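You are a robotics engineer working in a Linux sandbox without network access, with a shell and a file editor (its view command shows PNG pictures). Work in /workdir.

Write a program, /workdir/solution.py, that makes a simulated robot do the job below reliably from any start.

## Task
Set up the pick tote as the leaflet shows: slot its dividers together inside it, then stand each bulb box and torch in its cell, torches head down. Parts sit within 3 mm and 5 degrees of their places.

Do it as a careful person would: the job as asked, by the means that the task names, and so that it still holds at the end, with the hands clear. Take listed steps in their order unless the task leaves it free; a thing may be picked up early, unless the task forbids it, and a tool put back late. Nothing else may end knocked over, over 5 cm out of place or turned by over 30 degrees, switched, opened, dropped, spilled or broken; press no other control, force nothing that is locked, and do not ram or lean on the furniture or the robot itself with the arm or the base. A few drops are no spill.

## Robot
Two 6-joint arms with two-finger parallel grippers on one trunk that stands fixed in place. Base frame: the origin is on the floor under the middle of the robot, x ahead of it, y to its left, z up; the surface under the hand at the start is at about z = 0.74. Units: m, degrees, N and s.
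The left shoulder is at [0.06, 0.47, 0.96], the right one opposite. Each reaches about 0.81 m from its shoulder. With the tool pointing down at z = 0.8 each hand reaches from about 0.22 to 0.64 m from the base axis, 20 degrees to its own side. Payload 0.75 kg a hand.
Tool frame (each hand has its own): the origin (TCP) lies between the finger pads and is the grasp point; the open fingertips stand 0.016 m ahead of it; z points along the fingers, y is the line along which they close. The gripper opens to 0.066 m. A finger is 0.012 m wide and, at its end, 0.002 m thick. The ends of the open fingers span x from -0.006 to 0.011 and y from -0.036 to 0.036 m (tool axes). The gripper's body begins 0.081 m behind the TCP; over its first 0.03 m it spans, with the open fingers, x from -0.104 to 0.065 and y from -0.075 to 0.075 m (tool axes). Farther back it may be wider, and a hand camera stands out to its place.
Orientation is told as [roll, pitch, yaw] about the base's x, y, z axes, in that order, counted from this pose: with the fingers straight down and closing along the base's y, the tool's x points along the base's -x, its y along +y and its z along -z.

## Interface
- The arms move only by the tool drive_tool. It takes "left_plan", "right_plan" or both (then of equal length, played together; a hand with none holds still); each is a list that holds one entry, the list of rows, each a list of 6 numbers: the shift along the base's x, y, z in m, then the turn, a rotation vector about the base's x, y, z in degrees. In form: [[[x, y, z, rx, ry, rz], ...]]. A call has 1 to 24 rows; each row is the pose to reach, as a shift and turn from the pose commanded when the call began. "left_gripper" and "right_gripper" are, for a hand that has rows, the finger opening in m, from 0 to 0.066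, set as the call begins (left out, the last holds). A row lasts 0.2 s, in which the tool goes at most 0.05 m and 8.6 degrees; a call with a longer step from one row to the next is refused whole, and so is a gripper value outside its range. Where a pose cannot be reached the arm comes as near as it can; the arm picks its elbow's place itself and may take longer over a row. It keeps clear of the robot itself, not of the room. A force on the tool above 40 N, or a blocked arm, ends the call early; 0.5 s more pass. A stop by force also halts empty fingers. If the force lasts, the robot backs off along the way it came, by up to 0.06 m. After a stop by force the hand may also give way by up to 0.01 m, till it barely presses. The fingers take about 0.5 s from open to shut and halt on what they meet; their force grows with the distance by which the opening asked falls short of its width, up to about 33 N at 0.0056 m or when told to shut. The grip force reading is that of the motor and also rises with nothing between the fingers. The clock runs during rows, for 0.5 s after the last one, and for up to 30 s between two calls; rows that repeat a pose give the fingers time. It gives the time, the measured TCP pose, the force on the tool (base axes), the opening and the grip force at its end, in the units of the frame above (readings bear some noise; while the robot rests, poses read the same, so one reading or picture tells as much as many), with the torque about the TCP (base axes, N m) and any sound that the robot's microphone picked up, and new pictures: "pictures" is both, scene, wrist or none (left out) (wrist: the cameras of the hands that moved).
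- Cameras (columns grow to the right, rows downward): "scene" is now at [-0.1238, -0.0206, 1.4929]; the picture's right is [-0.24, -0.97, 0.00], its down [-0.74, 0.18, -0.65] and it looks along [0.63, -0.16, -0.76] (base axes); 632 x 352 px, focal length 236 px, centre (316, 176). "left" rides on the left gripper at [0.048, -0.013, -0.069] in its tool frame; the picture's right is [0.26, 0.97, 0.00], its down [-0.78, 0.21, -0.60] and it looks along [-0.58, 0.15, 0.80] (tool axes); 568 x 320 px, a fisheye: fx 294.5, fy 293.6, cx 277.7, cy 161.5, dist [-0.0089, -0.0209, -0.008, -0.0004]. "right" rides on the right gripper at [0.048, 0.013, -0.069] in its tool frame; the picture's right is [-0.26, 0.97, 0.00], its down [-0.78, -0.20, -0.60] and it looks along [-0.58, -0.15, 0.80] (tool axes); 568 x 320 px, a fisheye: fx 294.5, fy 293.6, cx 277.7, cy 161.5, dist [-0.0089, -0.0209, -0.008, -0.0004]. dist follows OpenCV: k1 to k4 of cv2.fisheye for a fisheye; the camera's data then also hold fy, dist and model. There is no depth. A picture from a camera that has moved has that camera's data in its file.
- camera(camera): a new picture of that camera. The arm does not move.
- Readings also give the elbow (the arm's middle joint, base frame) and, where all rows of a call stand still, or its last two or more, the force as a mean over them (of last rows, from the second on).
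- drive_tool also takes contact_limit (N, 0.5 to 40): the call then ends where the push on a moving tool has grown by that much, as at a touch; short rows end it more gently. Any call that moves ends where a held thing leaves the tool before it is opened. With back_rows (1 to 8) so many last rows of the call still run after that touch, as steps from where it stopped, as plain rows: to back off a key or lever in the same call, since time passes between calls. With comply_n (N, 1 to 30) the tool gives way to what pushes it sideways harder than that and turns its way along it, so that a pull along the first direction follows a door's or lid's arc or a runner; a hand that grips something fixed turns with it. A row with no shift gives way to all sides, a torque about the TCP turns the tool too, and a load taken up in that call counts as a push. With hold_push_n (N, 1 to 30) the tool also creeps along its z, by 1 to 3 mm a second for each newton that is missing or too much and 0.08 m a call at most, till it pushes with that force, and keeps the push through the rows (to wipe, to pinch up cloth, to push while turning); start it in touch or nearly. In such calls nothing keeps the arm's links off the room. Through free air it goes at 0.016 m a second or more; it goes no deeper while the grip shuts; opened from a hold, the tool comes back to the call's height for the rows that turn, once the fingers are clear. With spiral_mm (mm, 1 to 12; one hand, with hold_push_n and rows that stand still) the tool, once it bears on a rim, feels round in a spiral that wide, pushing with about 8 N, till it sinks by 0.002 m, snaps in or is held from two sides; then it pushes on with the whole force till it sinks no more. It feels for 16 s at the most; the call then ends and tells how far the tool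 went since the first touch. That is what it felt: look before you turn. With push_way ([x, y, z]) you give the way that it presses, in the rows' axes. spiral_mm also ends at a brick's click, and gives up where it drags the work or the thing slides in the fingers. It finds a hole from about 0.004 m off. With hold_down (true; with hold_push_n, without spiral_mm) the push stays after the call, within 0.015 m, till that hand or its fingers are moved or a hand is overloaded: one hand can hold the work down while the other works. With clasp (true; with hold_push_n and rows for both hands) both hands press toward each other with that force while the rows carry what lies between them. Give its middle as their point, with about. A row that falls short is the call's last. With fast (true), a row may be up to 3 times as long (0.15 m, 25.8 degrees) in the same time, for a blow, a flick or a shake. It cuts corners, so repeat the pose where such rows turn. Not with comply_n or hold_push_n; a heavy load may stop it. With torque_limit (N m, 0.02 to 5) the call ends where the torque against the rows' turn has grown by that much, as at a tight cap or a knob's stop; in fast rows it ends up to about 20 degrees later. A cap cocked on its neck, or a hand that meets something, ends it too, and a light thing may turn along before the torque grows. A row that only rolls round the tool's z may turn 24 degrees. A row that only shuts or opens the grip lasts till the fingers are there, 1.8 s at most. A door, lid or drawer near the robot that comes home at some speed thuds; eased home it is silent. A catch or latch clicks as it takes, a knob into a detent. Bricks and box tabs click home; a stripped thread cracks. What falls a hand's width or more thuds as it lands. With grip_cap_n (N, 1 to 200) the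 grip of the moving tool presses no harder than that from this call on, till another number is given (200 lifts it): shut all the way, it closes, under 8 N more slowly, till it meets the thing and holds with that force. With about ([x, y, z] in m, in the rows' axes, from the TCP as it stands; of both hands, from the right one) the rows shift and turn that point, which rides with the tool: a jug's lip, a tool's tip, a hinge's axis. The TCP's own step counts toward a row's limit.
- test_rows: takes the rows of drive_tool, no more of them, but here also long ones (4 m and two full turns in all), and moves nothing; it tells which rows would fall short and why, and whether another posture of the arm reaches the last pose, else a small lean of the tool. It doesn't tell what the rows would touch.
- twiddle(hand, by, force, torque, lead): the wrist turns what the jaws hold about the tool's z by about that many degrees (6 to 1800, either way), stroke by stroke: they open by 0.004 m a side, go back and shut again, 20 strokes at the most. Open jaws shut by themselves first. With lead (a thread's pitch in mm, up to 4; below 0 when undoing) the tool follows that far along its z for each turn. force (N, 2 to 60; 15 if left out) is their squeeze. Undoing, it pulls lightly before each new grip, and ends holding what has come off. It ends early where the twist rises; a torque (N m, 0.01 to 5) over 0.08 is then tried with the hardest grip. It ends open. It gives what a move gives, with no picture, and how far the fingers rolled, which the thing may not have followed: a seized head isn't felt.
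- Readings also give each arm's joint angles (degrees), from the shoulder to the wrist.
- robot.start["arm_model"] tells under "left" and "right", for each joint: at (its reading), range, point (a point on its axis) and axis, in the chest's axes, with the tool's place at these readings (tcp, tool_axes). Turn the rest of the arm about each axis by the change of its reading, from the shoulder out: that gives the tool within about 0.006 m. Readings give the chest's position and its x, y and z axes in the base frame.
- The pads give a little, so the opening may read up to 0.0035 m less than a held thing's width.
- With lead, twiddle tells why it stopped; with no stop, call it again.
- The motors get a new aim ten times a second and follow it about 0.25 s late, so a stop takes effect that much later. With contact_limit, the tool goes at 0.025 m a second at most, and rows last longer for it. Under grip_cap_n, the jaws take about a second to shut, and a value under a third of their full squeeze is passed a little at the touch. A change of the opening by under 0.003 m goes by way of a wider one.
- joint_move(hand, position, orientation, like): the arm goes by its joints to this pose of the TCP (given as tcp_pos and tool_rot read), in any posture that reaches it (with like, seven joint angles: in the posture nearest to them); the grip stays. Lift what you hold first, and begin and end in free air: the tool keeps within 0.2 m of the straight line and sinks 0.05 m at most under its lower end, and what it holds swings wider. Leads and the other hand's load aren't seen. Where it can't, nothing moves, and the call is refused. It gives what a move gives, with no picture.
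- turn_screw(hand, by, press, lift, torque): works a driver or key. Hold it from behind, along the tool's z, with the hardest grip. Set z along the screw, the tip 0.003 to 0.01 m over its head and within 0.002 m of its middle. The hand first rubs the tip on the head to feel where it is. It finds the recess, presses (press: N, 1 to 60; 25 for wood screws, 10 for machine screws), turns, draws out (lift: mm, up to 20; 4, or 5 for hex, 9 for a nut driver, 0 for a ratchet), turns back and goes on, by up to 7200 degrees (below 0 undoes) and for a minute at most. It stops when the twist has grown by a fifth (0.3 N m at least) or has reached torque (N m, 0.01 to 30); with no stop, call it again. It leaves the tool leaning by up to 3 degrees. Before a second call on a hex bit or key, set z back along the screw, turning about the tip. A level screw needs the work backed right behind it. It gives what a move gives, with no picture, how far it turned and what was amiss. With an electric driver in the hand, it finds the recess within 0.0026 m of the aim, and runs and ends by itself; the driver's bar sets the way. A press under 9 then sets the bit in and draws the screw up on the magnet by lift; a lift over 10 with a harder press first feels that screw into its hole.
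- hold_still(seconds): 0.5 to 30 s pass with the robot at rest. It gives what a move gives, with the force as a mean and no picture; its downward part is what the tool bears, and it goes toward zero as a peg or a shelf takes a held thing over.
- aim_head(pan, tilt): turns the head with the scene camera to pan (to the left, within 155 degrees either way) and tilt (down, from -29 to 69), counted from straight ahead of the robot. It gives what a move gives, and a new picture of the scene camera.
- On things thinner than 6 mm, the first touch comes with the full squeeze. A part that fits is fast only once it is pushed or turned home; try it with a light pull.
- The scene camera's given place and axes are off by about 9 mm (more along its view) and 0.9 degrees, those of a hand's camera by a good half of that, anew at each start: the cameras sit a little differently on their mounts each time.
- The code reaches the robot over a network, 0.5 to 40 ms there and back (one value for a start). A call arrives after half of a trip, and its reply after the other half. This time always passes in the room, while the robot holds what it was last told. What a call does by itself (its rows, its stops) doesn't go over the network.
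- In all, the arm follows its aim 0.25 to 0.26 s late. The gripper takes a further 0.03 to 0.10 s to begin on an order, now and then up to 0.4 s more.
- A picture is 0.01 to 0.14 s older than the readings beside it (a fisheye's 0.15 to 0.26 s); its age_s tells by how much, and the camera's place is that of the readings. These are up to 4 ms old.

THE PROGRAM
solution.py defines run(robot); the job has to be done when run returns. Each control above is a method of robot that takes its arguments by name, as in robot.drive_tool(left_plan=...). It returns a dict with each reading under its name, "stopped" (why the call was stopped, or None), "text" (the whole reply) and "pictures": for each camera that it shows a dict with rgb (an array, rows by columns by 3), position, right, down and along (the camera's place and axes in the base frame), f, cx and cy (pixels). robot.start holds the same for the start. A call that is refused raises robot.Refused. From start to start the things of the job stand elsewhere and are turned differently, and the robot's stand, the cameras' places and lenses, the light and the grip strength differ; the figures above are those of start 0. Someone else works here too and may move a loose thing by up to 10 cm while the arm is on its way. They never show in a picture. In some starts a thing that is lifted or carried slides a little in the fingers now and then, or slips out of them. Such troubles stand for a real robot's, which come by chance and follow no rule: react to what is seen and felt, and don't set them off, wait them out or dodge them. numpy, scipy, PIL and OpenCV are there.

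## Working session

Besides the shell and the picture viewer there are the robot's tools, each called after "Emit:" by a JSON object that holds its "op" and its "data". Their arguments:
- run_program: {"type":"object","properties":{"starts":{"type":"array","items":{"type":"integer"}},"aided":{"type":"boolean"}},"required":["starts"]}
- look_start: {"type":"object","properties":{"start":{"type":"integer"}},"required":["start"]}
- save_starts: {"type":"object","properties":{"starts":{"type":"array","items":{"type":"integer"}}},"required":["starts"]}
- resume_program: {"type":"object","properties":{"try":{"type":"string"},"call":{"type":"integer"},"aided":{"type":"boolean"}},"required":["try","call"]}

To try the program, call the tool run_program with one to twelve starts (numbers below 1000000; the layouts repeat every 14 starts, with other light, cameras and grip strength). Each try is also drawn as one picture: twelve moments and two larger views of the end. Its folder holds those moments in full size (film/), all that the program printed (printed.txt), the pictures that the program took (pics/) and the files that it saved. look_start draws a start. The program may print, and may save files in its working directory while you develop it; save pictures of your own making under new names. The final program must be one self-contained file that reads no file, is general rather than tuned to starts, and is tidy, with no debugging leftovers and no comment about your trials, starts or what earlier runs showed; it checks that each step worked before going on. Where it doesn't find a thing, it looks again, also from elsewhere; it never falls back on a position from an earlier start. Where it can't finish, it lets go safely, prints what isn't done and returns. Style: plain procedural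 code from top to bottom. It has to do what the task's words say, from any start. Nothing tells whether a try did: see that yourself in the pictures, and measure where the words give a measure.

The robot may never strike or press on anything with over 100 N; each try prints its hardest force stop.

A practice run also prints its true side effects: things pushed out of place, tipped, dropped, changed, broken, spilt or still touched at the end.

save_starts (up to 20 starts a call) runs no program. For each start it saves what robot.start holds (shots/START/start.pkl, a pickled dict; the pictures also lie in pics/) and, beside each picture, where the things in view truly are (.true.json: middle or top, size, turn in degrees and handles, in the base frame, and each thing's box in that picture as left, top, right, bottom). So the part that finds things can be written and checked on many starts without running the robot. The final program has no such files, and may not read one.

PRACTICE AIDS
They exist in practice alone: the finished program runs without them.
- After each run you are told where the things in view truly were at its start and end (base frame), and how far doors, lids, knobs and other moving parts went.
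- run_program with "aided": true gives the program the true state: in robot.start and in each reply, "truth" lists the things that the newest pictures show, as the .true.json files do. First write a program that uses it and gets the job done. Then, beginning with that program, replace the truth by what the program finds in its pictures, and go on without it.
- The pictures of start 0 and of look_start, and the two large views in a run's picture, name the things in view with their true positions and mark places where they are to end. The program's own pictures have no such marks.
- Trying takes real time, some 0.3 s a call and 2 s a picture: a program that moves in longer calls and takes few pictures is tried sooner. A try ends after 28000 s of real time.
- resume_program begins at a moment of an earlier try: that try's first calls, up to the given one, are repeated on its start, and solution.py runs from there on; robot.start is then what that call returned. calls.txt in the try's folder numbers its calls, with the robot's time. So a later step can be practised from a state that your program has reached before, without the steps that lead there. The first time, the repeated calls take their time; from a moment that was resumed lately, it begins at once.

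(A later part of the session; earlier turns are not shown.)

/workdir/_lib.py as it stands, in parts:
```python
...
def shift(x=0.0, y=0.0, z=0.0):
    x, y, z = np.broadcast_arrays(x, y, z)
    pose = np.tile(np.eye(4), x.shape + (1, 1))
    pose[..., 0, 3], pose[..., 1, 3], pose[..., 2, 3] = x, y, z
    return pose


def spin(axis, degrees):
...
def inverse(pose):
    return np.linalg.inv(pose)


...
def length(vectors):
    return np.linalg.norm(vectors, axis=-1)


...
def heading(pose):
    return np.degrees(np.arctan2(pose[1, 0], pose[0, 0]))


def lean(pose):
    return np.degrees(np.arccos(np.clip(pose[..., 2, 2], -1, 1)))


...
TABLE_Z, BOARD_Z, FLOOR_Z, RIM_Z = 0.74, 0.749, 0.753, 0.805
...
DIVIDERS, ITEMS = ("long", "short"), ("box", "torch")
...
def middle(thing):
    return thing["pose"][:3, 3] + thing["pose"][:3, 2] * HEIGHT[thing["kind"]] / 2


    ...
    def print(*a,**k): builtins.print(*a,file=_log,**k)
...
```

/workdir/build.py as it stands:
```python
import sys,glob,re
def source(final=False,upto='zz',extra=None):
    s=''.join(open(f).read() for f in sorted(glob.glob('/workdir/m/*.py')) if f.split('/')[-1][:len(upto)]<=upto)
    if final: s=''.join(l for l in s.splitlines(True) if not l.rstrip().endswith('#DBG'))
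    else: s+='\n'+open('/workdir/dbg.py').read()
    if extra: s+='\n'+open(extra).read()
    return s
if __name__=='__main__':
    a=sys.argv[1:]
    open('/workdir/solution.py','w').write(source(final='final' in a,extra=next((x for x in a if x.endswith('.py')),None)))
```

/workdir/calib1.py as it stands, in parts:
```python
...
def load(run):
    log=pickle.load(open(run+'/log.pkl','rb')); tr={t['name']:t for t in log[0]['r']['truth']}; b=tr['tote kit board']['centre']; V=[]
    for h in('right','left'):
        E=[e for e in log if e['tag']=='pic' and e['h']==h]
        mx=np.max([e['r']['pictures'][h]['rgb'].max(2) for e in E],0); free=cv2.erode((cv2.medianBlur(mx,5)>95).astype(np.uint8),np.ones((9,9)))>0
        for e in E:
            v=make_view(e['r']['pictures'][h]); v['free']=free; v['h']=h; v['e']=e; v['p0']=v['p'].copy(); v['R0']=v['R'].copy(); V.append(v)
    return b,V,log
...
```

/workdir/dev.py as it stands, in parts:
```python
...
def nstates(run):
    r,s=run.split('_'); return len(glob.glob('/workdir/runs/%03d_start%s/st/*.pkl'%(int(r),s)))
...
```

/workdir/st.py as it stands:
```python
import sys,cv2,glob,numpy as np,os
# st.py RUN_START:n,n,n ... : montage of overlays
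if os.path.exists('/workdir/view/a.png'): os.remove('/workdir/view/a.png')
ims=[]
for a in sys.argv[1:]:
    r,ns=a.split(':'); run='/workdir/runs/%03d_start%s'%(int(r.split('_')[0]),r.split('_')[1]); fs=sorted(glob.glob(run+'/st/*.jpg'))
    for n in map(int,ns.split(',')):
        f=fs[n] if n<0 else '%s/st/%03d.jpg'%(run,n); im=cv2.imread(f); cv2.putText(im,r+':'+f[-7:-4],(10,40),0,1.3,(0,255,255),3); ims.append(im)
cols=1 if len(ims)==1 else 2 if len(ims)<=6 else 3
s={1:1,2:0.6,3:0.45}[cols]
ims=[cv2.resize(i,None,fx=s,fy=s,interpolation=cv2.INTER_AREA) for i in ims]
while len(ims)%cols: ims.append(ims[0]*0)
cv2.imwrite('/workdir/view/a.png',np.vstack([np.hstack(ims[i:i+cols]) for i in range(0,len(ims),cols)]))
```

```bash
cd /workdir; cat > t24.py <<'E'
from dev import *
def rel(run,n):
    r,s=run.split('_'); f='/workdir/runs/%03d_start%s/st/%03d.pkl'%(int(r),s,n); d=pickle.load(open(f,'rb'))
    if not d['load']: return
    T=d['things']; ld=T[d['load'][0]]
    if ld['kind'] not in DIVIDERS: return
    tr=d['view'].get('truth') or []
    tote=[t for t in tr if t['name']=='pick tote']; 
    if not tote: return
    tote=tote[0]; est=[t for t in T if t['kind']=='tote'][0]['pose']
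    e=inverse(est)@ld['pose']@shift(z=0.025)
    if length(e[:2,3])>0.09: return
    c=[t for t in tr if t['name']==ld['kind']+' divider']; c=max(c,key=lambda t:t['centre'][2]) if c else None
    if c is None: return
    TP=shift(*tote['centre'][:2],BOARD_Z)@spin('z',tote['yaw']+90)@shift(0.0025); t=(inverse(TP)@shift(*c['centre']))[:3,3]
    print(n,d['arm']['hand'],ld['kind'],'true',(t*1e3).round(1),'yaw',(c['yaw']-tote['yaw']+45)%90-45,'tilt',c['tilt'],(np.array(c['foot_top_z'])*1e3),'tote',tote['centre'][:2],tote['yaw'],tote['tilt'],'| est',(e[:3,3]*1e3).round(1),round((heading(e)+45)%90-45,1),round(lean(e),1))
run=sys.argv[1]
for n in range(int(sys.argv[2]),min(int(sys.argv[3]),nstates(run))+1): rel(run,n)
E
OMP_NUM_THREADS=1 python3 t24.py 16_18 30 90;  OMP_NUM_THREADS=1 python3 t24.py 16_22 20 40
```

```text
30 left short true [-10.5  57.   72. ] yaw -2.0 tilt 31 [771. 871.] tote [0.465, -0.03] -90.0 0 | est [ 0.3 58.1 86.6] -0.0 0.2
31 left short true [-6.5 56.  61. ] yaw -2.0 tilt 28 [762. 858.] tote [0.465, -0.03] -90.0 0 | est [ 2.8 55.9 75.8] 0.2 1.0
32 left short true [-9.5 56.  69. ] yaw -3.0 tilt 28 [771. 866.] tote [0.465, -0.03] -90.0 0 | est [-0.3 58.2 83.5] -0.1 0.2
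33 left short true [-6.5 56.  61. ] yaw -3.0 tilt 27 [762. 857.] tote [0.465, -0.03] -90.0 0 | est [ 2.7 57.  74.5] 0.1 0.8
34 left short true [-7.5 56.  72. ] yaw -3.0 tilt 27 [773. 868.] tote [0.465, -0.03] -90.0 0 | est [ 1.  57.9 85.9] 0.5 0.4
35 left short true [-10.5  56.   70. ] yaw -3.0 tilt 28 [771. 867.] tote [0.465, -0.03] -90.0 0 | est [-0.9 57.7 84.2] 0.2 0.2
36 left short true [-6.5 56.  61. ] yaw -3.0 tilt 27 [763. 857.] tote [0.465, -0.03] -90.0 0 | est [ 2.1 57.4 74. ] 0.1 0.5
37 left short true [-8.5 56.  71. ] yaw -3.0 tilt 28 [773. 868.] tote [0.465, -0.03] -90.0 0 | est [-0.1 57.8 84.4] 0.1 0.1
38 left short true [-6.5 56.  61. ] yaw -3.0 tilt 27 [762. 857.] tote [0.465, -0.03] -90.0 0 | est [ 2.4 56.8 73.8] 0.0 0.9
53 left short true [ -1.5  55.  187. ] yaw 0.0 tilt 4 [907. 965.] tote [0.465, -0.03] -90.0 0 | est [  0.9  54.9 190.5] 0.0 0.4
54 left short true [-2.5 56.  84. ] yaw 0.0 tilt 4 [804. 862.] tote [0.465, -0.03] -90.0 0 | est [ 0.2 56.5 86.1] 0.1 0.4
55 left short true [-2.5 55.  78. ] yaw 0.0 tilt 4 [798. 855.] tote [0.466, -0.03] -90.0 0 | est [ 1.4 54.1 79.7] -0.2 0.8
56 left short true [-2.5 55.  82. ] yaw -1.0 tilt 4 [803. 859.] tote [0.466, -0.03] -90.0 0 | est [ 0.3 56.2 84.2] -0.0 0.2
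57 left short true [-1.5 56.  84. ] yaw 0.0 tilt 2 [806. 860.] tote [0.466, -0.03] -90.0 0 | est [ 0.5 56.6 85.1] -0.2 0.2
58 left short true [-0.5 57.  69. ] yaw 0.0 tilt 1 [792. 844.] tote [0.466, -0.03] -90.0 0 | est [ 1.4 57.7 69.4] -0.2 0.2
59 left short true [-0.5 57.  33. ] yaw 0.0 tilt 1 [756. 808.] tote [0.466, -0.03] -90.0 0 | est [ 1.4 57.6 33.7] -0.1 0.5
64 right short true [ -3.5 -58.  182. ] yaw 0.0 tilt 9 [898. 965.] tote [0.466, -0.03] -90.0 0 | est [  1.8 -58.  190.7] -0.3 0.2
65 right short true [ -5.5 -58.   78. ] yaw 0.0 tilt 9 [793. 860.] tote [0.466, -0.03] -90.0 0 | est [ -0.1 -57.3  85.9] -0.0 0.1
66 right short true [ -2.5 -57.   69. ] yaw 0.0 tilt 14 [781. 856.] tote [0.465, -0.03] -90.0 0 | est [  4.  -56.7  79.6] -0.1 1.0
67 right short true [ -6.5 -57.   74. ] yaw -1.0 tilt 14 [786. 860.] tote [0.465, -0.03] -90.0 0 | est [ -0.7 -56.7  84.4] -0.2 0.4
68 right short true [ -6.5 -59.   73. ] yaw -1.0 tilt 13 [786. 859.] tote [0.465, -0.03] -90.0 0 | est [ -0.6 -57.2  82.6] 0.0 0.2
69 right short true [ -3.5 -57.   68. ] yaw -1.0 tilt 16 [778. 856.] tote [0.465, -0.03] -90.0 0 | est [  3.2 -56.2  79. ] -0.1 0.8
70 right short true [ -7.5 -58.   74. ] yaw -1.0 tilt 15 [784. 861.] tote [0.465, -0.03] -90.0 0 | est [ -1.3 -56.9  85.1] -0.0 0.1
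71 right short true [ -5.5 -58.   66. ] yaw -1.0 tilt 19 [773. 856.] tote [0.465, -0.03] -90.0 0 | est [  3.7 -56.5  78.3] -0.1 1.0
72 right short true [ -7.5 -58.   71. ] yaw -2.0 tilt 19 [779. 861.] tote [0.465, -0.03] -90.0 0 | est [  0.5 -57.3  84.6] -0.1 0.3
73 right short true [ -6.5 -58.   65. ] yaw -2.0 tilt 21 [771. 857.] tote [0.465, -0.03] -90.0 0 | est [  2.9 -56.4  79.2] -0.1 1.1
20 left short true [  1.5   0.  192. ] yaw 0.0 tilt 0 [916. 967.] tote [0.465, -0.03] -90.0 0 | est [  0.6   0.4 192.7] 0.4 0.5
21 left short true [ 1.5  1.  85. ] yaw 0.0 tilt 1 [809. 860.] tote [0.465, -0.03] -90.0 0 | est [ 0.1  0.9 85.5] 0.2 0.4
22 left short true [ 0.5 -1.  76. ] yaw 0.0 tilt 1 [800. 850.] tote [0.466, -0.03] -90.0 0 | est [ 0.4 -0.9 76.2] 0.1 0.3
23 left short true [-0.5 -1.  83. ] yaw 0.0 tilt 1 [807. 858.] tote [0.466, -0.03] -90.0 0 | est [-0.2 -0.4 83.2] 0.2 0.3
24 left short true [ 0.5 -2.  77. ] yaw 0.0 tilt 1 [800. 853.] tote [0.466, -0.03] -90.0 0 | est [ 0.7 -1.2 77.5] 0.0 0.6
25 left short true [ 0.5  0.  85. ] yaw 0.0 tilt 1 [808. 860.] tote [0.466, -0.031] -90.0 0 | est [ 0.1 -0.4 84.9] 0.0 0.1
26 left short true [-0.5  1.  69. ] yaw 0.0 tilt 1 [793. 844.] tote [0.466, -0.031] -90.0 0 | est [-0.6  0.5 68.6] 0.2 0.1
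27 left short true [-0.5  0.  31. ] yaw 0.0 tilt 1 [755. 806.] tote [0.466, -0.03] -90.0 0 | est [-0.3  0.7 31.2] 0.1 0.1
32 left short true [  1.5  58.  190. ] yaw 0.0 tilt 0 [914. 964.] tote [0.466, -0.03] -90.0 0 | est [  0.6  58.  189.9] -0.2 0.3
33 left short true [ 0.5 57.  84. ] yaw 0.0 tilt 0 [808. 859.] tote [0.466, -0.03] -90.0 0 | est [ 0.4 57.3 83.8] 0.2 0.2
34 left short true [ 0.5 57.  71. ] yaw 0.0 tilt 0 [795. 846.] tote [0.466, -0.031] -90.0 0 | est [-0.4 56.8 70.8] 0.3 0.0
35 left short true [ 0.5 57.  36. ] yaw 0.0 tilt 0 [759. 810.] tote [0.466, -0.031] -90.0 0 | est [-0.4 56.9 35. ] 0.1 0.1
40 right short true [  0.5 -56.  189. ] yaw 0.0 tilt 1 [912. 964.] tote [0.466, -0.031] -90.0 0 | est [ -0.5 -56.6 188.9] 0.1 0.1
```

```bash
cd /workdir; python3 st.py 16_18:29,30,53,54,64,65; grep -E "look (2[6-9]|30|5[0-3]|6[1-4]) " -A4 runs/016_start18/dbg.txt | cut -c1-120 | grep -v "anchor\|tote\|^--\|settle" | head -70
```

```text
  look 26 left t=286 [-52.  39.  73.  11.  79.  32.] w 0.0229
      track white 145/149 [ 0.   0.  -0.  -0.  -0.1  0. ]
      track white 154/154 [ 0.1  1.1  0.  -0.1 -0.2  0.1]
  look 27 left t=298 [-51.  30.  68.  12.  92.  35.] w 0.0018
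      track white 0/78 [0. 0. 0. 0. 0. 0.]
      track white 13/75 [-0.5 -0.7 -4.3 -0.9 -0.3  0.5]
      track white 17/75 [-0.6 -0.8 -4.5 -1.1 -0.3  0.6]
      track white 17/75 [-0.6 -0.8 -4.5 -1.1 -0.3  0.6]
  look 28 left t=305 [-55.  41.  48.  14.  80. 120.] w 0.0018
      track white 5/119 [ 0. -0.  0. -0. -0. -0.]
      track white 66/115 [-2.2  1.9 -5.2  0.5  2.8  1.8]
      track white 65/115 [-2.2  1.9 -5.2  0.5  2.9  1.8]
      track white 67/115 [-2.3  1.9 -5.3  0.5  3.   1.8]
  look 29 left t=309 [-56.  42.  65.  18.  60. 116.] w 0.0018
      track white 70/113 [-0. -0. -0. -0.  0.  0.]
      track white 86/114 [-1.1 -0.1 -0.6 -0.4  1.4  0.6]
      track white 86/114 [-1.1 -0.1 -0.6 -0.4  1.4  0.6]
  look 30 left t=312 [-56.  42.  66.  20.  59. 115.] w 0.0018
      track white 83/113 [-0. -0.  0. -0.  0.  0.]
      track white 88/113 [ 0.1  0.   0.4 -0.1  0.1  0.4]
      track white 87/110 [-0.8 -0.  -0.1 -0.1  1.   0.4]
  look 50 left t=406 [ -22.   32.   70.  -15.   70. -111.] w 0.0658
      track white 71/72 [-0.  -0.  -0.  -0.   0.2 -0. ]
      track white 71/72 [-0.  -0.   0.1 -0.   0.2 -0.3]
  look 51 left t=410 [ -22.   37.   76.  -16.   60. -108.] w 0.0227
      track white 166/169 [-0.  -0.   0.  -0.   0.  -0.1]
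      track white 163/164 [ 0.   1.1  0.2 -0.  -0.  -0.3]
  look 52 left t=421 [ -24.   33.   64.  -14.   75. -114.] w 0.0018
      track white 77/77 [-0.  -0.1  0.3 -0.1 -0.  -0. ]
      track white 75/75 [-0.1  0.2 -0.1  0.2 -0.1 -0. ]
  look 53 left t=437 [-55.  41.  47.  14.  80. 121.] w 0.0018
      track white 107/117 [-0.2  0.2 -0.9 -0.   0.3  0.2]
      track white 109/117 [-1.   0.3 -1.3 -0.   1.4  0.4]
  look 61 right t=481 [ 55.  31.  70.   2.  80. -35.] w 0.0656
      track white 106/106 [ 0. -0. -0.  0. -0. -0.]
      track white 106/106 [ 0.  -0.1  0.   0.  -0.  -0.1]
  look 62 right t=485 [ 55.  35.  76.   2.  69. -35.] w 0.0229
      track white 235/235 [ 0. -0.  0.  0. -0. -0.]
      track white 236/237 [ 0.  -0.1  0.1  0.1 -0.  -0.1]
  look 63 right t=497 [ 54.  30.  65.   2.  86. -35.] w 0.0018
      track white 5/36 [ 0.  -0.  -0.  -0.1 -0.  -0. ]
      track white 32/37 [-0.  -0.  -1.3 -0.5 -0.2 -0.2]
      track white 32/37 [-0.  -0.  -1.3 -0.5 -0.2 -0.2]
  look 64 right t=504 [44. 40. 48.  2. 93. 45.] w 0.0018
      track white 66/85 [ 0.   0.1 -0.1  0.1  0.  -0. ]
      track white 70/88 [-0.7  0.6 -1.3  0.2  1.   0.5]
      track white 71/89 [-0.7  0.6 -1.4  0.2  1.   0.5]
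```

View /workdir/view/a.png

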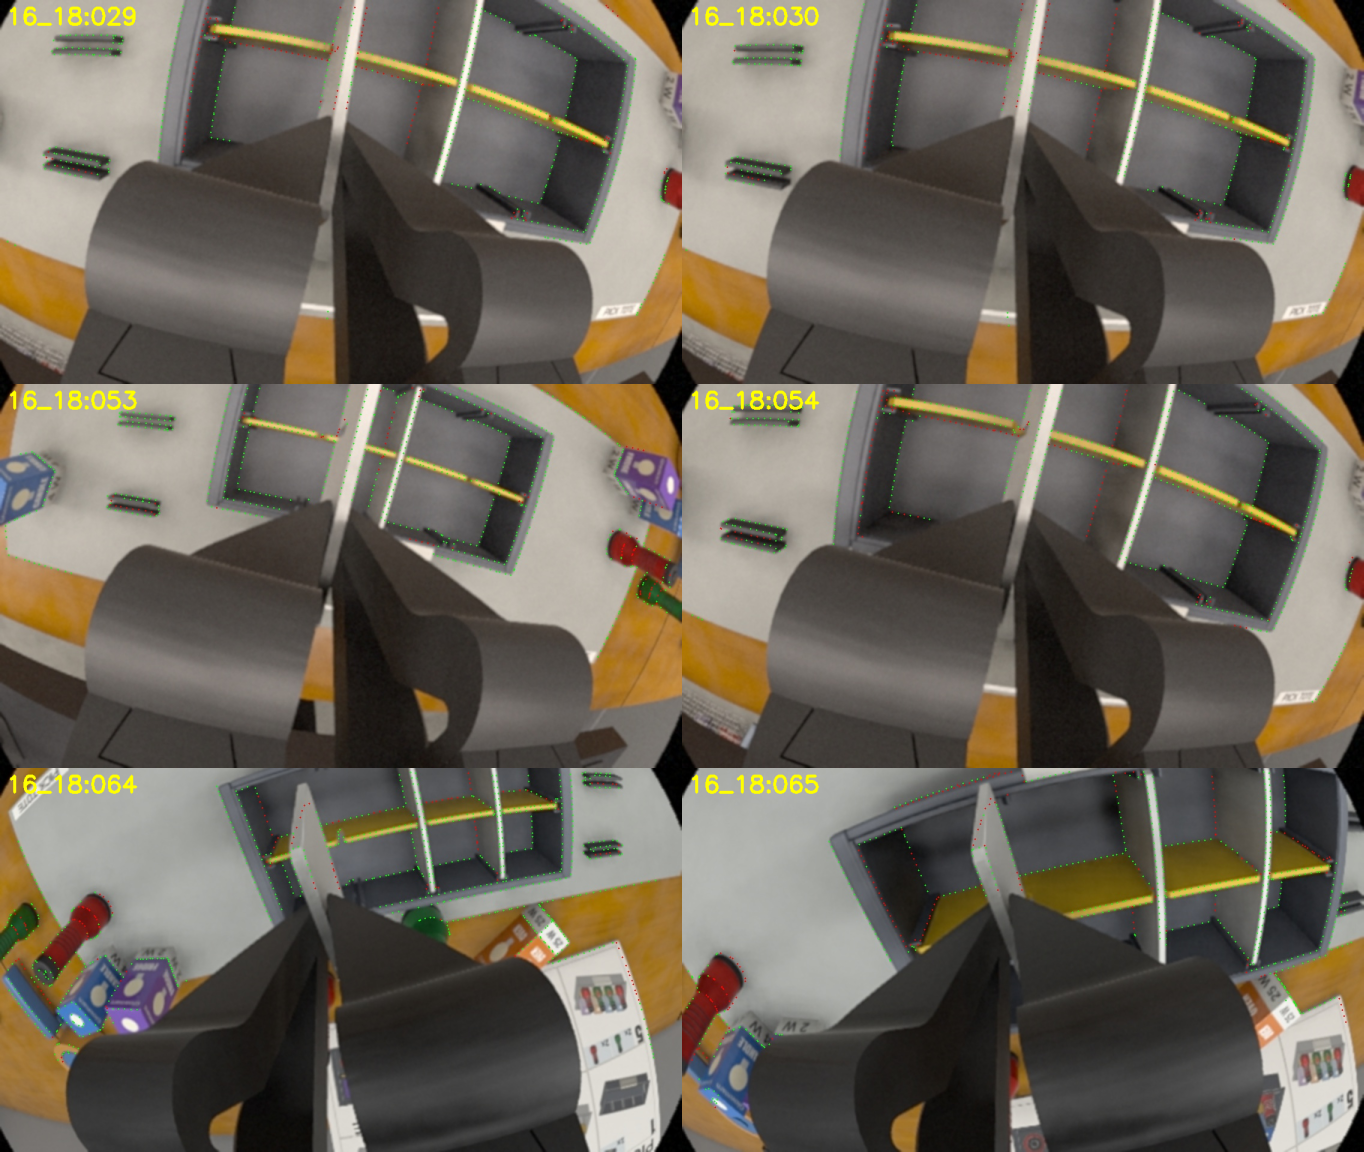

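```bash
cd /workdir; cat > t25.py <<'E'
import pickle,sys,glob,numpy as np
from dev import *
for run in sys.argv[1:]:
    r,s=run.split('_'); last=None
    for f in sorted(glob.glob('/workdir/runs/%03d_start%s/st/*.pkl'%(int(r),s))):
        d=pickle.load(open(f,'rb'))
        if not d['load']: last=None; continue
        ld=d['things'][d['load'][0]]
        if ld['kind'] not in DIVIDERS: continue
        c=[t for t in d['view'].get('truth') or [] if t['name']==ld['kind']+' divider']
        c=min(c,key=lambda t:length(np.array(t['centre'])-middle(ld))) if c else None
        if last is None: print('\n',run,f[-7:-4],ld['kind'],d['arm']['hand'],'w%.1f'%(1e3*d['arm']['opening']),end=': ')
        last=1
        if c: print('%d/%d'%(c['tilt'],lean(ld['pose'])),end=' ')
E
OMP_NUM_THREADS=1 python3 t25.py 16_17 16_18 16_20 16_21 16_22 16_23 16_24 16_25 16_12; grep -n "PAD =" m/*.py; grep -h gripped runs/016_start18/dbg.txt | head; python3 st.py 16_18:26,27,28,62,63,52
```

```text
 16_17 003 long right w1.7: 0/0 0/0 1/0 1/0 1/0 
 16_17 011 short left w1.7: 0/0 1/0 0/0 0/0 0/0 
 16_17 019 short left w1.7: 1/0 0/0 0/0 1/0 0/0 
 16_17 027 short left w1.7: 0/0 0/0 0/0 0/0 1/0 
 16_17 035 short right w1.7: 1/0 1/0 0/0 0/0 0/0 
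 16_18 003 long right w1.8: 1/0 0/0 0/0 0/0 0/0 
 16_18 011 short left w1.8: 0/0 0/0 0/0 0/0 1/0 
 16_18 019 short left w1.8: 1/0 0/0 0/0 0/0 0/0 
 16_18 027 short left w1.8: 35/0 35/0 32/0 31/0 28/0 28/0 27/0 27/0 28/0 27/0 28/0 27/0 27/0 27/0 25/0 8/0 9/0 9/0 6/0 8/0 8/0 6/0 
 16_18 052 short left w1.8: 0/0 4/0 4/0 4/0 4/0 2/0 1/0 1/0 
 16_18 063 short right w1.8: 10/0 9/0 9/0 14/1 14/0 13/0 16/0 15/0 19/1 19/0 21/1 
 16_20 003 long right w1.9: 0/0 0/0 1/0 0/0 0/0 
 16_20 011 short right w1.9: 13/12 0/0 1/0 1/0 1/0 
 16_20 019 short right w1.9: 1/0 0/0 0/0 0/0 0/0 
 16_20 027 short right w1.9: 1/0 1/0 0/0 0/0 0/0 0/0 
 16_21 003 long right w1.9: 0/0 0/0 0/0 0/0 0/0 
 16_21 011 short left w1.9: 2/1 0/0 0/0 0/0 0/0 0/0 
 16_21 020 short right w1.9: 1/0 2/0 1/0 1/0 1/0 
 16_21 028 short right w1.9: 1/0 0/0 0/0 0/0 0/0 
 16_21 036 short right w1.9: 0/0 0/0 1/0 1/0 1/0 
 16_22 003 long right w1.9: 0/0 0/0 0/0 1/0 1/0 
 16_22 011 short left w1.9: 1/0 0/0 0/0 0/0 0/0 
 16_22 019 short left w1.9: 1/0 0/0 1/0 1/0 1/0 1/0 1/0 1/0 1/0 
 16_22 031 short left w1.9: 0/0 0/0 0/0 0/0 0/0 
 16_22 039 short right w1.9: 1/0 1/0 0/0 0/0 0/0 
 16_23 003 long right w2.0: 0/0 0/0 0/0 0/0 0/0 
 16_23 011 short left w2.0: 2/1 0/0 0/0 1/0 0/0 
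 16_23 019 short right w2.0: 1/0 1/0 1/0 7/0 27/1 26/0 25/0 24/0 23/0 27/0 26/0 26/0 27/0 26/0 26/0 28/0 
 16_24 003 long left w1.8: 1/0 0/0 0/0 0/0 0/0 
 16_24 011 short left w1.8: 0/0 1/1 0/0 0/0 0/0 
 16_24 019 short left w1.8: 0/0 0/0 0/0 0/0 0/0 
 16_24 027 short left w1.8: 0/0 0/0 0/0 0/0 0/0 
 16_25 003 long right w2.0: 1/0 0/0 0/0 0/0 0/0 
 16_25 011 short right w2.0: 10/9 0/0 0/0 0/0 0/0 
 16_25 019 short left w2.0: 1/0 0/0 0/0 0/0 0/0 
 16_25 027 short left w2.0: 0/0 0/0 0/0 1/0 0/0 
 16_12 003 long left w1.9: 0/0 0/0 0/0 0/0 0/0 
 16_12 011 short left w1.9: 1/0 0/0 0/0 0/0 0/0 
 16_12 019 short left w1.9: 0/0 0/0 0/0 0/0 0/0 
 16_12 027 short left w1.9: 0/0 0/0 0/0 0/0 0/0 m/e_room.py:7:PAD = np.array([0.0035, 0.0, 0.009])
   gripped 0.0018 32.7 [ 0.7  0.1 -1.5  0.1 -0.1  0. ]
   gripped 0.0018 33.2 [ 0.8 -1.1  1.4 -0.2 -0.  -0. ]
   gripped 0.0018 32.7 [-0.2  0.1  1.  -0.   0.2  0. ]
   gripped 0.0018 32.6 [-0.3  0.   0.   0.4 -0.1  0. ]
   gripped 0.0018 32.5 [-0.1  0.8 -1.4  0.1  0.3 -0.1]
   gripped 0.0018 32.9 [ 0.3 -0.4 -1.5 -0.1  0.2  0.2]
```

View /workdir/view/a.png

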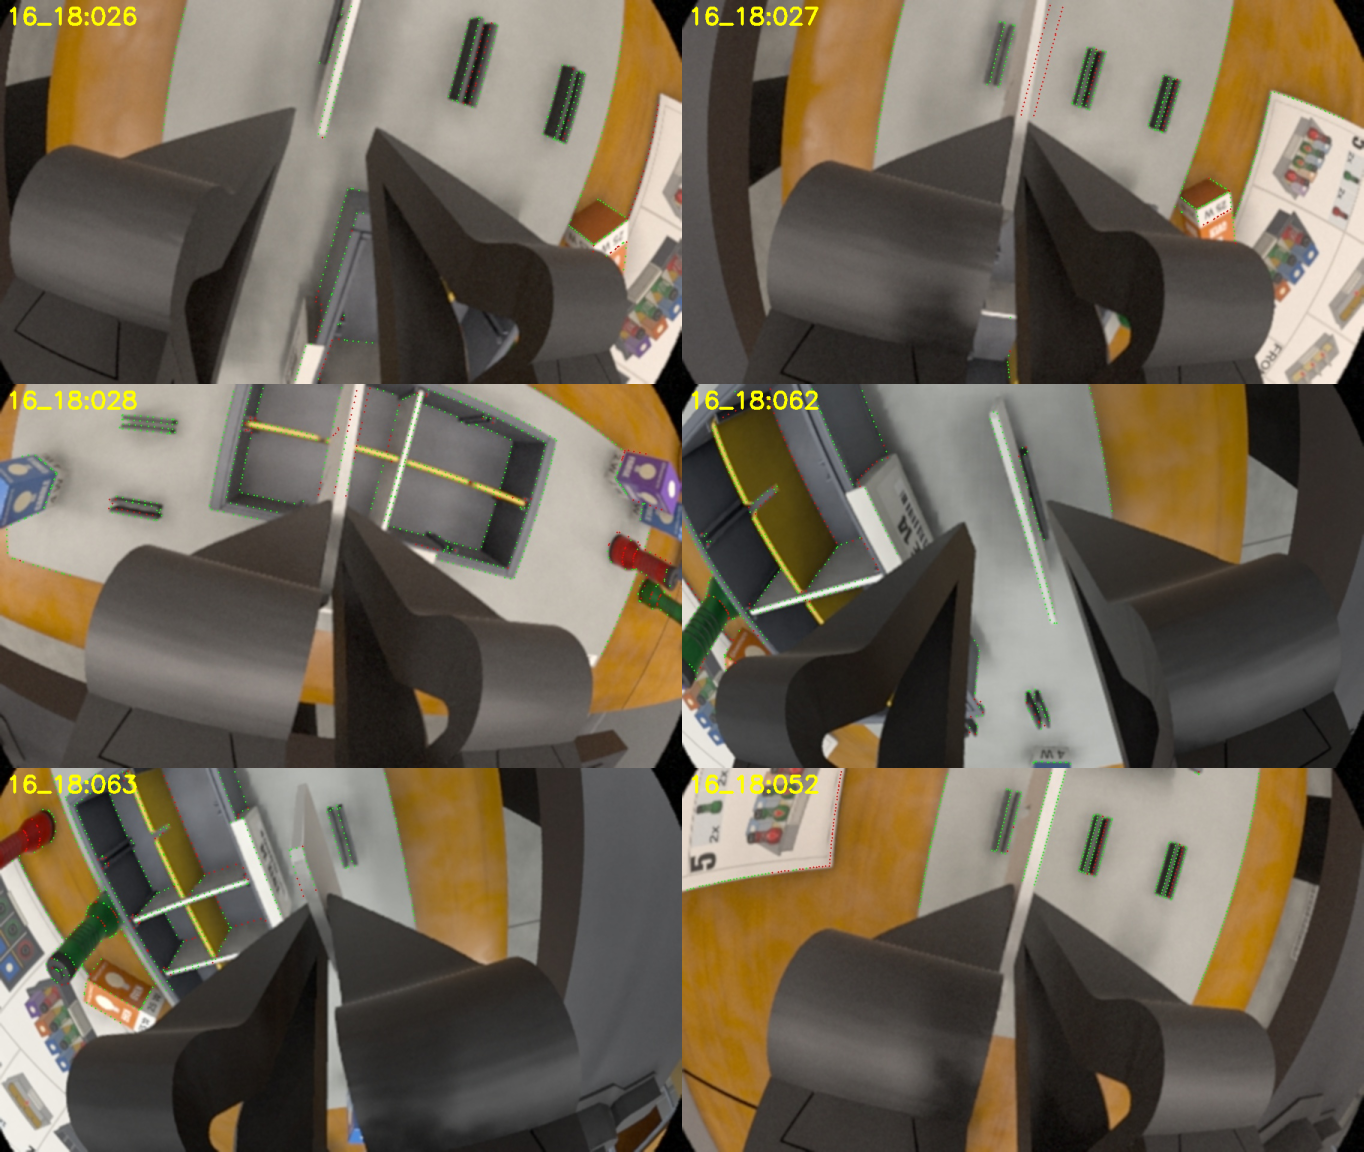

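```bash
cd /workdir; grep -H "^DONE" runs/01[3-6]*/dbg.txt | grep -v "DONE None" | awk -F: '{print $1, $2}' | sed 's/runs\///; s/\/dbg.txt//; s/misfit.*//' | sort | uniq -c; cat m/d_vision.py | sed -n 60,175p
```

```text
      1 015_start0 DONE it is not where it was False 
      3 015_start2 DONE it is not where it was False 
      1 015_start2 DONE it is not where it was put False 
      2 015_start2 DONE it is not where it was put True 
      1 016_start12 DONE it is not where it was False 
      1 016_start17 DONE something was moved False 
      1 016_start18 DONE it doesn't go in False 
     54 016_start18 DONE something was moved False 
      5 016_start21 DONE something was moved False 
      1 016_start22 DONE something was moved False 
      1 016_start23 DONE it doesn't go in False 
     57 016_start23 DONE something was moved False 
      1 016_start25 DONE the fingers missed it False 
      1 016_start25 DONE the way to it is blocked False 
        pixels = to_pixels(view, carried(inverse(mount), outline))
        cv2.fillConvexPoly(clear, cv2.convexHull(pixels.round().astype(np.int32)), 0)
    view["clear"] = cv2.erode(clear, np.ones((7, 7)), borderValue=0)


# ---------------------------------------------------------------- fitting shapes to edges

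SHAPE_ERROR = 0.0003


def expected_edges(view, targets, things):
    """Points on the targets' edges that this view should show, with the change of colour across each."""
    eye = view["pose"][:3, 3]
    edges = np.vstack([t["shape"]["edges"] @ t["pose"][:3, :3].T + [t["pose"][:3, 3], *np.zeros((3, 3))] for t in targets])
    facing = np.einsum("nij,nj->ni", edges[:, 2:], eye - edges[:, 0]) > 0
    sharp = (edges[:, 2] * edges[:, 3]).sum(1) < 0.93
    edges = edges[(facing[:, 0] != facing[:, 1]) | (facing[:, 0] & sharp)]
    ends = project(view, np.stack([edges[:, 0], edges[:, 0] + edges[:, 1]]))
    spans = length(ends[1] - ends[0]) * sample(view["clear"], np.linspace(*ends, 5)).any(0)
    marks = np.arange(1.0, spans.sum(), np.clip(spans.sum() / 800, 2.5, 5))
    piece = np.searchsorted(np.cumsum(spans), marks)
    points = edges[piece, 0] + edges[piece, 1] * ((np.cumsum(spans)[piece] - marks) / spans[piece])[:, None]
    pixels = project(view, points)
    keep = sample(view["clear"], pixels) > 0
    points, pixels, along = points[keep], pixels[keep], unit(project(view, points + 0.01 * edges[piece, 1]) - pixels)[keep]
    across = along[:, ::-1] * [-1, 1]
    probes = pixels + np.array([-1.3, -0.15, 0.15, 1.3])[:, None, None] * across
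    depth, _, colour, _ = cast(things, eye, rays_of(view, probes.reshape(-1, 2)))
    depth, colour = depth.reshape(4, -1), colour.reshape(4, -1, 3)
    change = colour[2] - colour[1]
    contrast = length(change) / (colour[1] + colour[2] + 20).mean(1)
    distance = length(points - eye)
    keep = ((np.abs(depth[1:3].min(0) - distance) < 0.001 + 0.012 * distance) & (contrast > 0.2)
            & (length(colour[0] - colour[1]) < 8) & (length(colour[3] - colour[2]) < 8))
    return dict(points=points[keep], pixels=pixels[keep], along=along[keep], across=across[keep],
                change=unit(change[keep]), contrast=contrast[keep])


def edge_profiles(view, edges, reach):
    """Pixel by pixel across each expected edge point: how far off an edge of the right colours lies, and how strong it is."""
    steps = np.arange(-reach - 2.0, reach + 3)
    grid = (edges["pixels"][:, None, None] + steps[:, None, None] * edges["across"][:, None, None]
            + np.array([-1.2, 0, 1.2])[:, None] * edges["along"][:, None, None])
    colour = sample(view["image"], grid).mean(2)
    slope = np.einsum("nsk,nk->ns", colour[:, 2:] - colour[:, :-2], edges["change"])
    strength = slope / (colour[:, 1:-1].mean(2) + 12) * (sample(view["clear"], grid[:, 1:-1, 1]) > 0)
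    before, top, after, strength = slope[:, :-2], slope[:, 1:-1], slope[:, 2:], strength[:, 1:-1]
    fine = np.clip(0.5 * (before - after) / np.minimum(before - 2 * top + after, -1e-6), -0.6, 0.6)
    return steps[2:-2] + fine, strength * (top >= before) * (top > after) * (strength > 0.07)


def find_edges(view, edges, reach):
    """For each expected edge point, how many pixels across it the edge lies, and how sure that is."""
    offsets, strength = edge_profiles(view, edges, reach)
    score = np.minimum(strength / (0.6 * edges["contrast"][:, None]), 1) * np.exp(-1.4 * (offsets / (reach + 0.5)) ** 2)
    best = np.arange(len(score)), score.argmax(1)
    return offsets[best], np.minimum(strength[best] / 0.3, 1)


def edge_slopes(view, edges, pivot):
    """How the edge points move across themselves in the picture when they are nudged about the pivot."""
    points = edges["points"]
    slopes = ((project(view, points + 1e-5 * np.eye(3)[:, None]) - edges["pixels"]) * edges["across"]).sum(-1).T / 1e-5
    return np.hstack([slopes, np.cross(points - pivot, slopes)])


def fit_edges(mover, views, targets, things, doubt, reaches, prior=None):
    """Moves a thing or a view till the targets' edges lie on those in the pictures.

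    doubt is the covariance of the mover's pose about prior. Returns the number of edge points that agree, the number
    expected, and the weight (inverse covariance) that the pictures give to the pose.
    """
    prior = mover["pose"] if prior is None else prior
    sign, hold = -1 if "image" in mover else 1, inverse(doubt)
    for reach in reaches:
        found = []
        for view in views:
            edges = expected_edges(view, targets, things)
            found.append(np.c_[(*find_edges(view, edges, reach), sign * edge_slopes(view, edges, mover["pose"][:3, 3]))])
        found = np.vstack(found)
        slack = np.hypot(1, SHAPE_ERROR * length(found[:, 2:5]))
        error, sure, slopes, step = found[:, 0] / slack, found[:, 1], found[:, 2:] / slack[:, None], np.zeros(6)
        for k in range(6):
            scale = max(0.6, reach / 2.5 * 0.75 ** k)
            trust = sure / (1 + ((error - slopes @ step) / scale) ** 2) ** 2 / (2 * scale) ** 2
            weight = (slopes.T * trust) @ slopes
            step = np.linalg.solve(weight + hold, (slopes.T * trust) @ error + hold @ offset(prior, mover["pose"]))
        mover["pose"] = nudge(mover["pose"], step)
    return int(((sure > 0) & (np.abs(error - slopes @ step) < 0.9)).sum()), len(error), weight


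# ---------------------------------------------------------------- searching by colour

HUES = dict(red=(-22, 7), orange=(9, 25), wood=(25, 38.5), yellow=(38.5, 58), green=(85, 165), blue=(196, 236), purple=(244, 300))
LOOKS = list(HUES) + ["dark", "grey", "bright"]

# How well a pixel of each look agrees with a surface of each tint.
AGREES = dict(tote=dict(dark=1, grey=-0.5, bright=-1, wood=-1, yellow=-1),
              board=dict(grey=1, bright=0.6, dark=-1, wood=-1, yellow=-1),
              wood=dict(wood=1, grey=-0.7, bright=-0.3, dark=-0.2),
              white=dict(bright=1, grey=0.2, wood=-1, yellow=-1, dark=-0.3),
              yellow=dict(yellow=1, grey=-0.7, bright=-0.7, dark=-0.7, wood=-0.5),
              black=dict(dark=0.7, grey=-0.5, bright=-0.7, wood=-0.7, red=-0.5, green=-0.5),
              handle=dict(blue=1, grey=-0.5, bright=-0.5, wood=-0.7, dark=-0.3),
              tape=dict(wood=0.1, grey=-0.5, blue=-0.5),
              paper=dict(bright=1, grey=-0.3, wood=-1, dark=-0.3),
              **{name: {name: 1, "wood": -0.7, "grey": -0.4, "bright": -0.3, "dark": -0.2}
                 for name in ("blue", "orange", "purple", "red", "green")})
AGREEMENT = np.array([[AGREES[tint.split("_")[0]].get(look, 0) for look in LOOKS] for tint in COLOURS], np.float32)


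def ramp(value, low, high):
    return np.clip((value - low) / (high - low), 0, 1)


def neutral_colour(pixels):
```

```bash
cd /workdir; python3 st.py 16_18:5 16_20:5 16_24:5 16_23:21 16_22:21 16_21:29; cat t18.py | head -30
```

```text
from dev import *
L.print=lambda *a,**k:None
ims=[]
for a in sys.argv[1:]:
    run,n=a.split(':')[:2]; arm,v,T=state(run,int(n)); th=arm['load']; pad=tool_pose(arm)@shift(*PAD)
    D=doubt_about(pad,th['pose'],3,1,3,2,5,2); track(th,[v],T,D)
    a,e,W=fit_edges(th,[v],[th],T,D/36,(2,))
    A=np.block([[pad[:3,:3],np.cross(pad[:3,:3].T,th['pose'][:3,3]-pad[:3,3]).T],[np.zeros((3,3)),pad[:3,:3]]])
    C=inverse(A.T@(W+inverse(D))@A); print(a,e,np.sqrt(np.diag(C))*U)
    ims.append(draw(v,T,[th],s=2,gamma=0.7)[:,250:850])
grid(ims,3)
```

View /workdir/view/a.png

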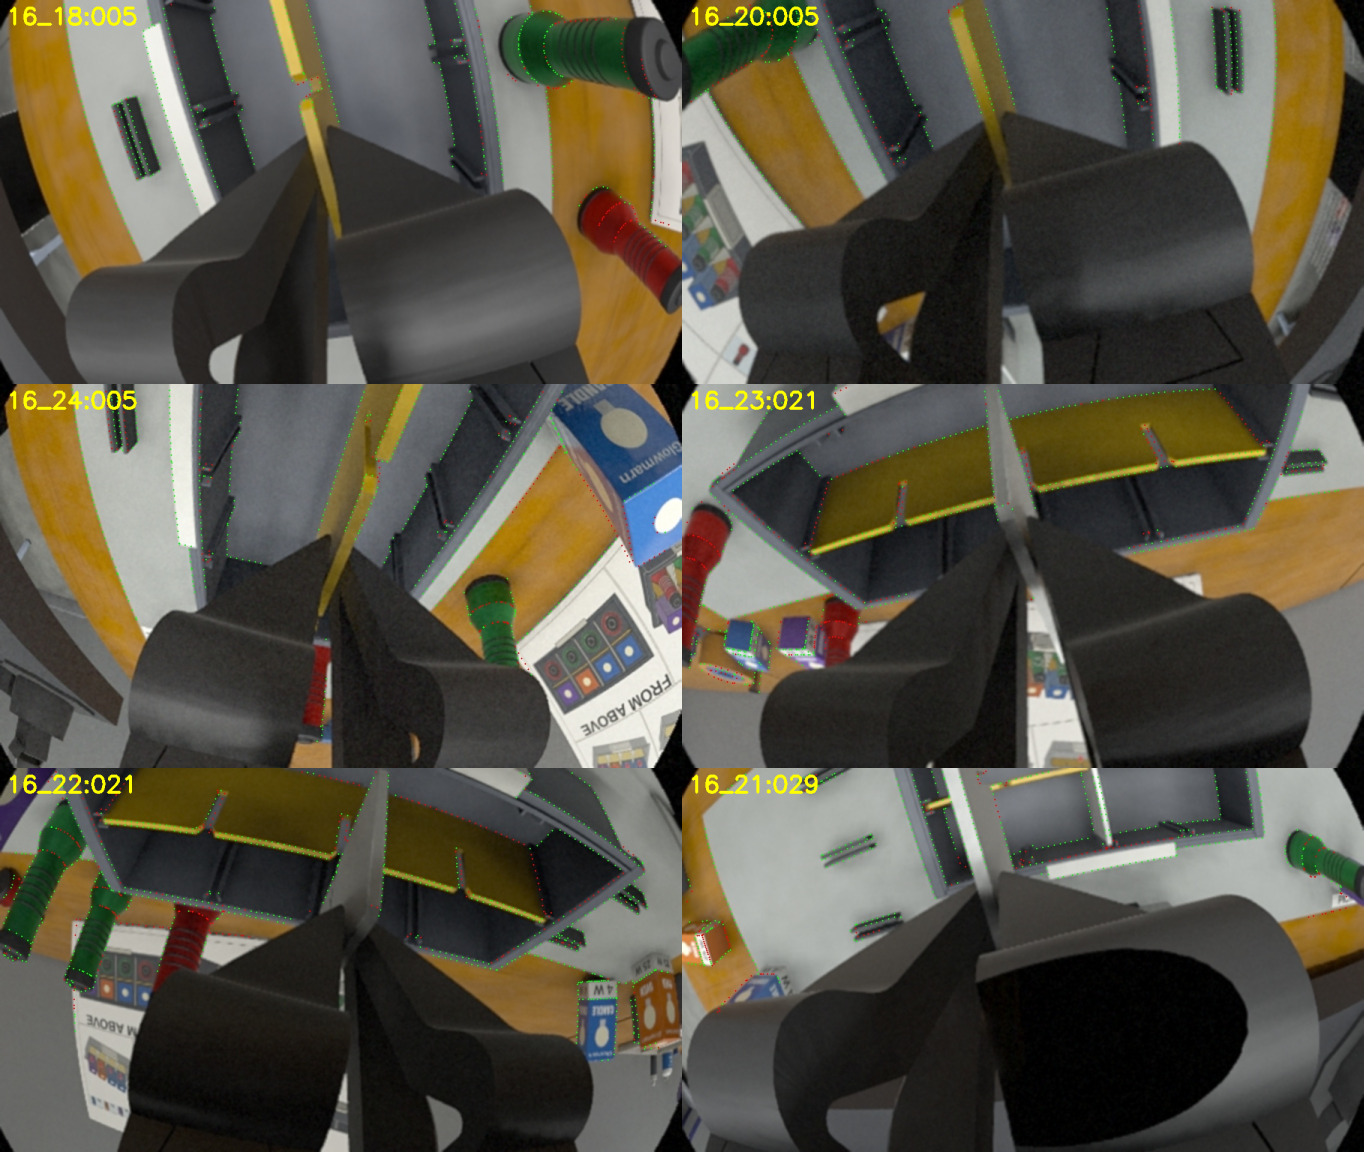

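```bash
cd /workdir; cat m/e_room.py; sed -n 139,194p m/g_survey.py
```

```text
# ---------------------------------------------------------------- room for the arms

CELL, GRID = 0.0015, (700, 1300)
GRID_CORNER = np.array([0.0, -0.975])
PAD = np.array([0.0035, 0.0, 0.009])
HAND_BLOCKS = [(-0.03, 0.03, -0.076, 0.076, -0.1, -0.075), (-0.106, -0.055, -0.024, 0.024, -0.135, -0.085),
               (0.037, 0.066, -0.028, 0.028, -0.09, -0.06), (-0.033, 0.033, -0.03, 0.03, -0.225, -0.1)]


def height_map(things):
    """The top of everything on the table, on a grid."""
    heights = np.full(GRID, TABLE_Z, np.float32)
    for thing in things:
        if thing["kind"] == "table":
            continue
        for corners, planes in zip(thing["shape"]["parts"], thing["shape"]["planes"].swapaxes(0, 1)):
            corners, planes = carried(thing["pose"], corners), planes @ inverse(thing["pose"])
            cells = np.clip(((corners[:, :2] - GRID_CORNER) / CELL).round().astype(np.int32), 0, np.array(GRID) - 1)
            low, high = cells.min(0), cells.max(0) + 1
            inside = np.zeros(high - low, np.uint8)
            cv2.fillConvexPoly(inside, cv2.convexHull((cells - low)[:, ::-1].copy()), 1)
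            x, y = np.mgrid[low[0]:high[0], low[1]:high[1]] * CELL + GRID_CORNER[:, None, None]
            top = np.full(x.shape, corners[:, 2].max())
            for a, b, c, d in planes[planes[:, 2] > 0.2]:
                top = np.minimum(top, -(a * x + b * y + d) / c)
            window = heights[low[0]:high[0], low[1]:high[1]]
            window[:] = np.maximum(window, top * inside)
    return {0: heights}


def ground_map(things):
    """The level on which things stand: the table, the board and the floor of the tote."""
    return height_map(of_kind(things, "board") + [dict(tote, shape=TOTE_FLOOR) for tote in of_kind(things, "tote")])


def depth_under(room, points, margin):
    """How far points lie under the tops of things that have been grown by a margin in mm."""
    if margin not in room:
        size = 2 * round(margin / 1000 / CELL) + 1
        kernel = cv2.getStructuringElement(cv2.MORPH_ELLIPSE if size < 12 else cv2.MORPH_RECT, (size, size))
        room[margin] = cv2.dilate(room[0], kernel) + margin / 1000
    cells = ((points[..., :2] - GRID_CORNER.astype(np.float32)) / np.float32(CELL) + 0.5).astype(np.int32)
    return room[margin][np.clip(cells[..., 0], 0, GRID[0] - 1), np.clip(cells[..., 1], 0, GRID[1] - 1)] - points[..., 2]


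def finger_points(opening):
    levels = np.r_[np.linspace(0.0158, -0.03, 11), -0.04, -0.05, -0.064]
    x0, x1, t0, t1 = (np.interp(-levels, -FINGER[:, 0], FINGER[:, k]) for k in range(1, 5))
    return np.vstack([np.c_[x, side * (opening / 2 + t), levels] for side in (-1, 1) for x in (x0, x1) for t in (t0, t1)])


def hand_points():
    points = []
    for extent in HAND_BLOCKS:
        axes = [np.linspace(a, b, int((b - a) / 0.024) + 2) for a, b in zip(extent[::2], extent[1::2])]
        points += [p for p in itertools.product(*axes) if any(c in (axis[0], axis[-1]) for c, axis in zip(p, axes))]
    return np.array(points)


HAND_POINTS = hand_points()
HAND_TIPS = np.array([(0, 0, 0.016), (0, 0.076, -0.09), (0, -0.076, -0.09), (-0.106, 0, -0.11), (0.066, 0, -0.07)])


def touches(room, poses, points, margin):
    return (depth_under(room, carried(poses.astype(np.float32), points.astype(np.float32)), margin) > 0).any(-1)


def arm_touches(room, arm, joints):
    """Whether the forearm comes near a thing, or the hand near the arm's own base."""
    elbow, wrist, tool = arm_poses(arm["hand"], joints, arm["calibration"])
    line = np.linspace(elbow[..., :3, 3], wrist[..., :3, 3], 6, axis=-2)
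    from_base = length(carried(tool, HAND_TIPS)[..., :2] - SHOULDER[arm["hand"]][:2])
    return (depth_under(room, line, 48) > 0).any(-1) | (from_base < 0.125).any(-1)


def path_is_free(room, arm, path):
    """Whether the arm, and what it holds, passes well clear of everything."""
    tools = arm_poses(arm["hand"], path, arm["calibration"])[2]
    points = np.vstack([HAND_POINTS, finger_points(arm["opening"])[::3]])
    if arm["load"] is not None:
        points = np.vstack([points, carried(arm["in_hand"], arm["load"]["shape"]["points"][::2])])
    return not (touches(room, tools, points, arm["margin"]).any() or arm_touches(room, arm, path).any())
def viewpoints(arm, things, target, distance):
    """Joints from which the hand camera sees the target past the fingers, and the direction in which it looks."""
    yaw, pitch, roll = np.array(list(itertools.product(range(0, 360, 20), (-35, -20, -5, 10), (-25, 0, 25)))).T
    tools = spin("z", yaw) @ spin("y", pitch) @ spin("x", roll) @ TOOL_DOWN
    mount = camera_mount(arm["hand"], arm["calibration"])
    sight = mount[:3, :3] @ unit(np.array([0, -0.27, 1]))
    tools[:, :3, 3] = target - tools[:, :3, :3] @ (mount[:3, 3] + distance * sight)
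    joints = joints_for(arm["hand"], tools, arm["calibration"])
    room = height_map(without(things, arm["load"]))
    good = (joint_room(joints) > 3) & (tools[:, 2, 3] > 0.86 + arm["margin"] / 1000) & (tools[:, 0, 3] > 0.18)
    good &= ~touches(room, tools, np.vstack([HAND_POINTS, finger_points(WIDE_OPEN)]), arm["margin"]) & ~arm_touches(room, arm, joints)
    return joints[good], tools[good, :3, :3] @ sight


def calibration_views(arm, things, spots):
    """Pictures of these spots on the board, from postures that differ as much as they can."""
    views = []
    for x, y, distance in spots:
        joints, _ = viewpoints(arm, things, carried(things[0]["pose"], np.array([[x, y, 0.02]]))[0], distance)
        joints = joints[np.abs(joints[:, 5]) < 130]
        if len(joints):
            before = np.array([view["joints"] for view in views] + [PARKED])
            novelty = length((joints[:, None] - before) * [1, 1, 1, 1, 1, 0.35]).min(1)
            travel(arm, things, joints[novelty.argmax()], **{arm["hand"] + "_gripper": WIDE_OPEN})
            views.append(raw_view(arm))
    return views


def calibrate_arm(arm, things):
    """Measures the arm against the kit. Returns the views that it took, or None if that failed."""
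    side = SIDE[arm["hand"]]
    spots = [(0, 0.04 * side, 0.3), (0, 0, 0.26), (0.02, 0.08 * side, 0.25), (-0.02, -0.03 * side, 0.3),
             (0, 0.15 * side, 0.28), (0.05, 0.25 * side, 0.33), (-0.03, 0.27 * side, 0.3)]
    for _ in range(3):
        views = calibration_views(arm, things, spots + RANDOM.normal(0, 0.01, (len(spots), 3)))
        arm.update(calibration=NOMINAL, sights=[], mounts=[])
        if len(views) > 3 and fit_views(arm, things, views):
            arm["margin"] = 14
            return views
    return None


def fit_views(arm, things, views):
    if not fit_fingers(arm, views):
        return False
    for view in views:
        place_view(arm, view)
        mask_fingers(view, camera_mount(arm["hand"], arm["calibration"]), WIDE_OPEN)
    arm["neutral"] = neutral_colour(np.vstack([board_colour(view, things) for view in views]))
    for view in views:
        classify(view, arm["neutral"])
    missed = [view for view in views if not anchor(arm, view, things)]
    missed = [view for view in missed if not anchor(arm, view, things)]
    for view in views:
        place_view(arm, view)
    return len(missed) <= 2 and len(views) - len(missed) > 3
```

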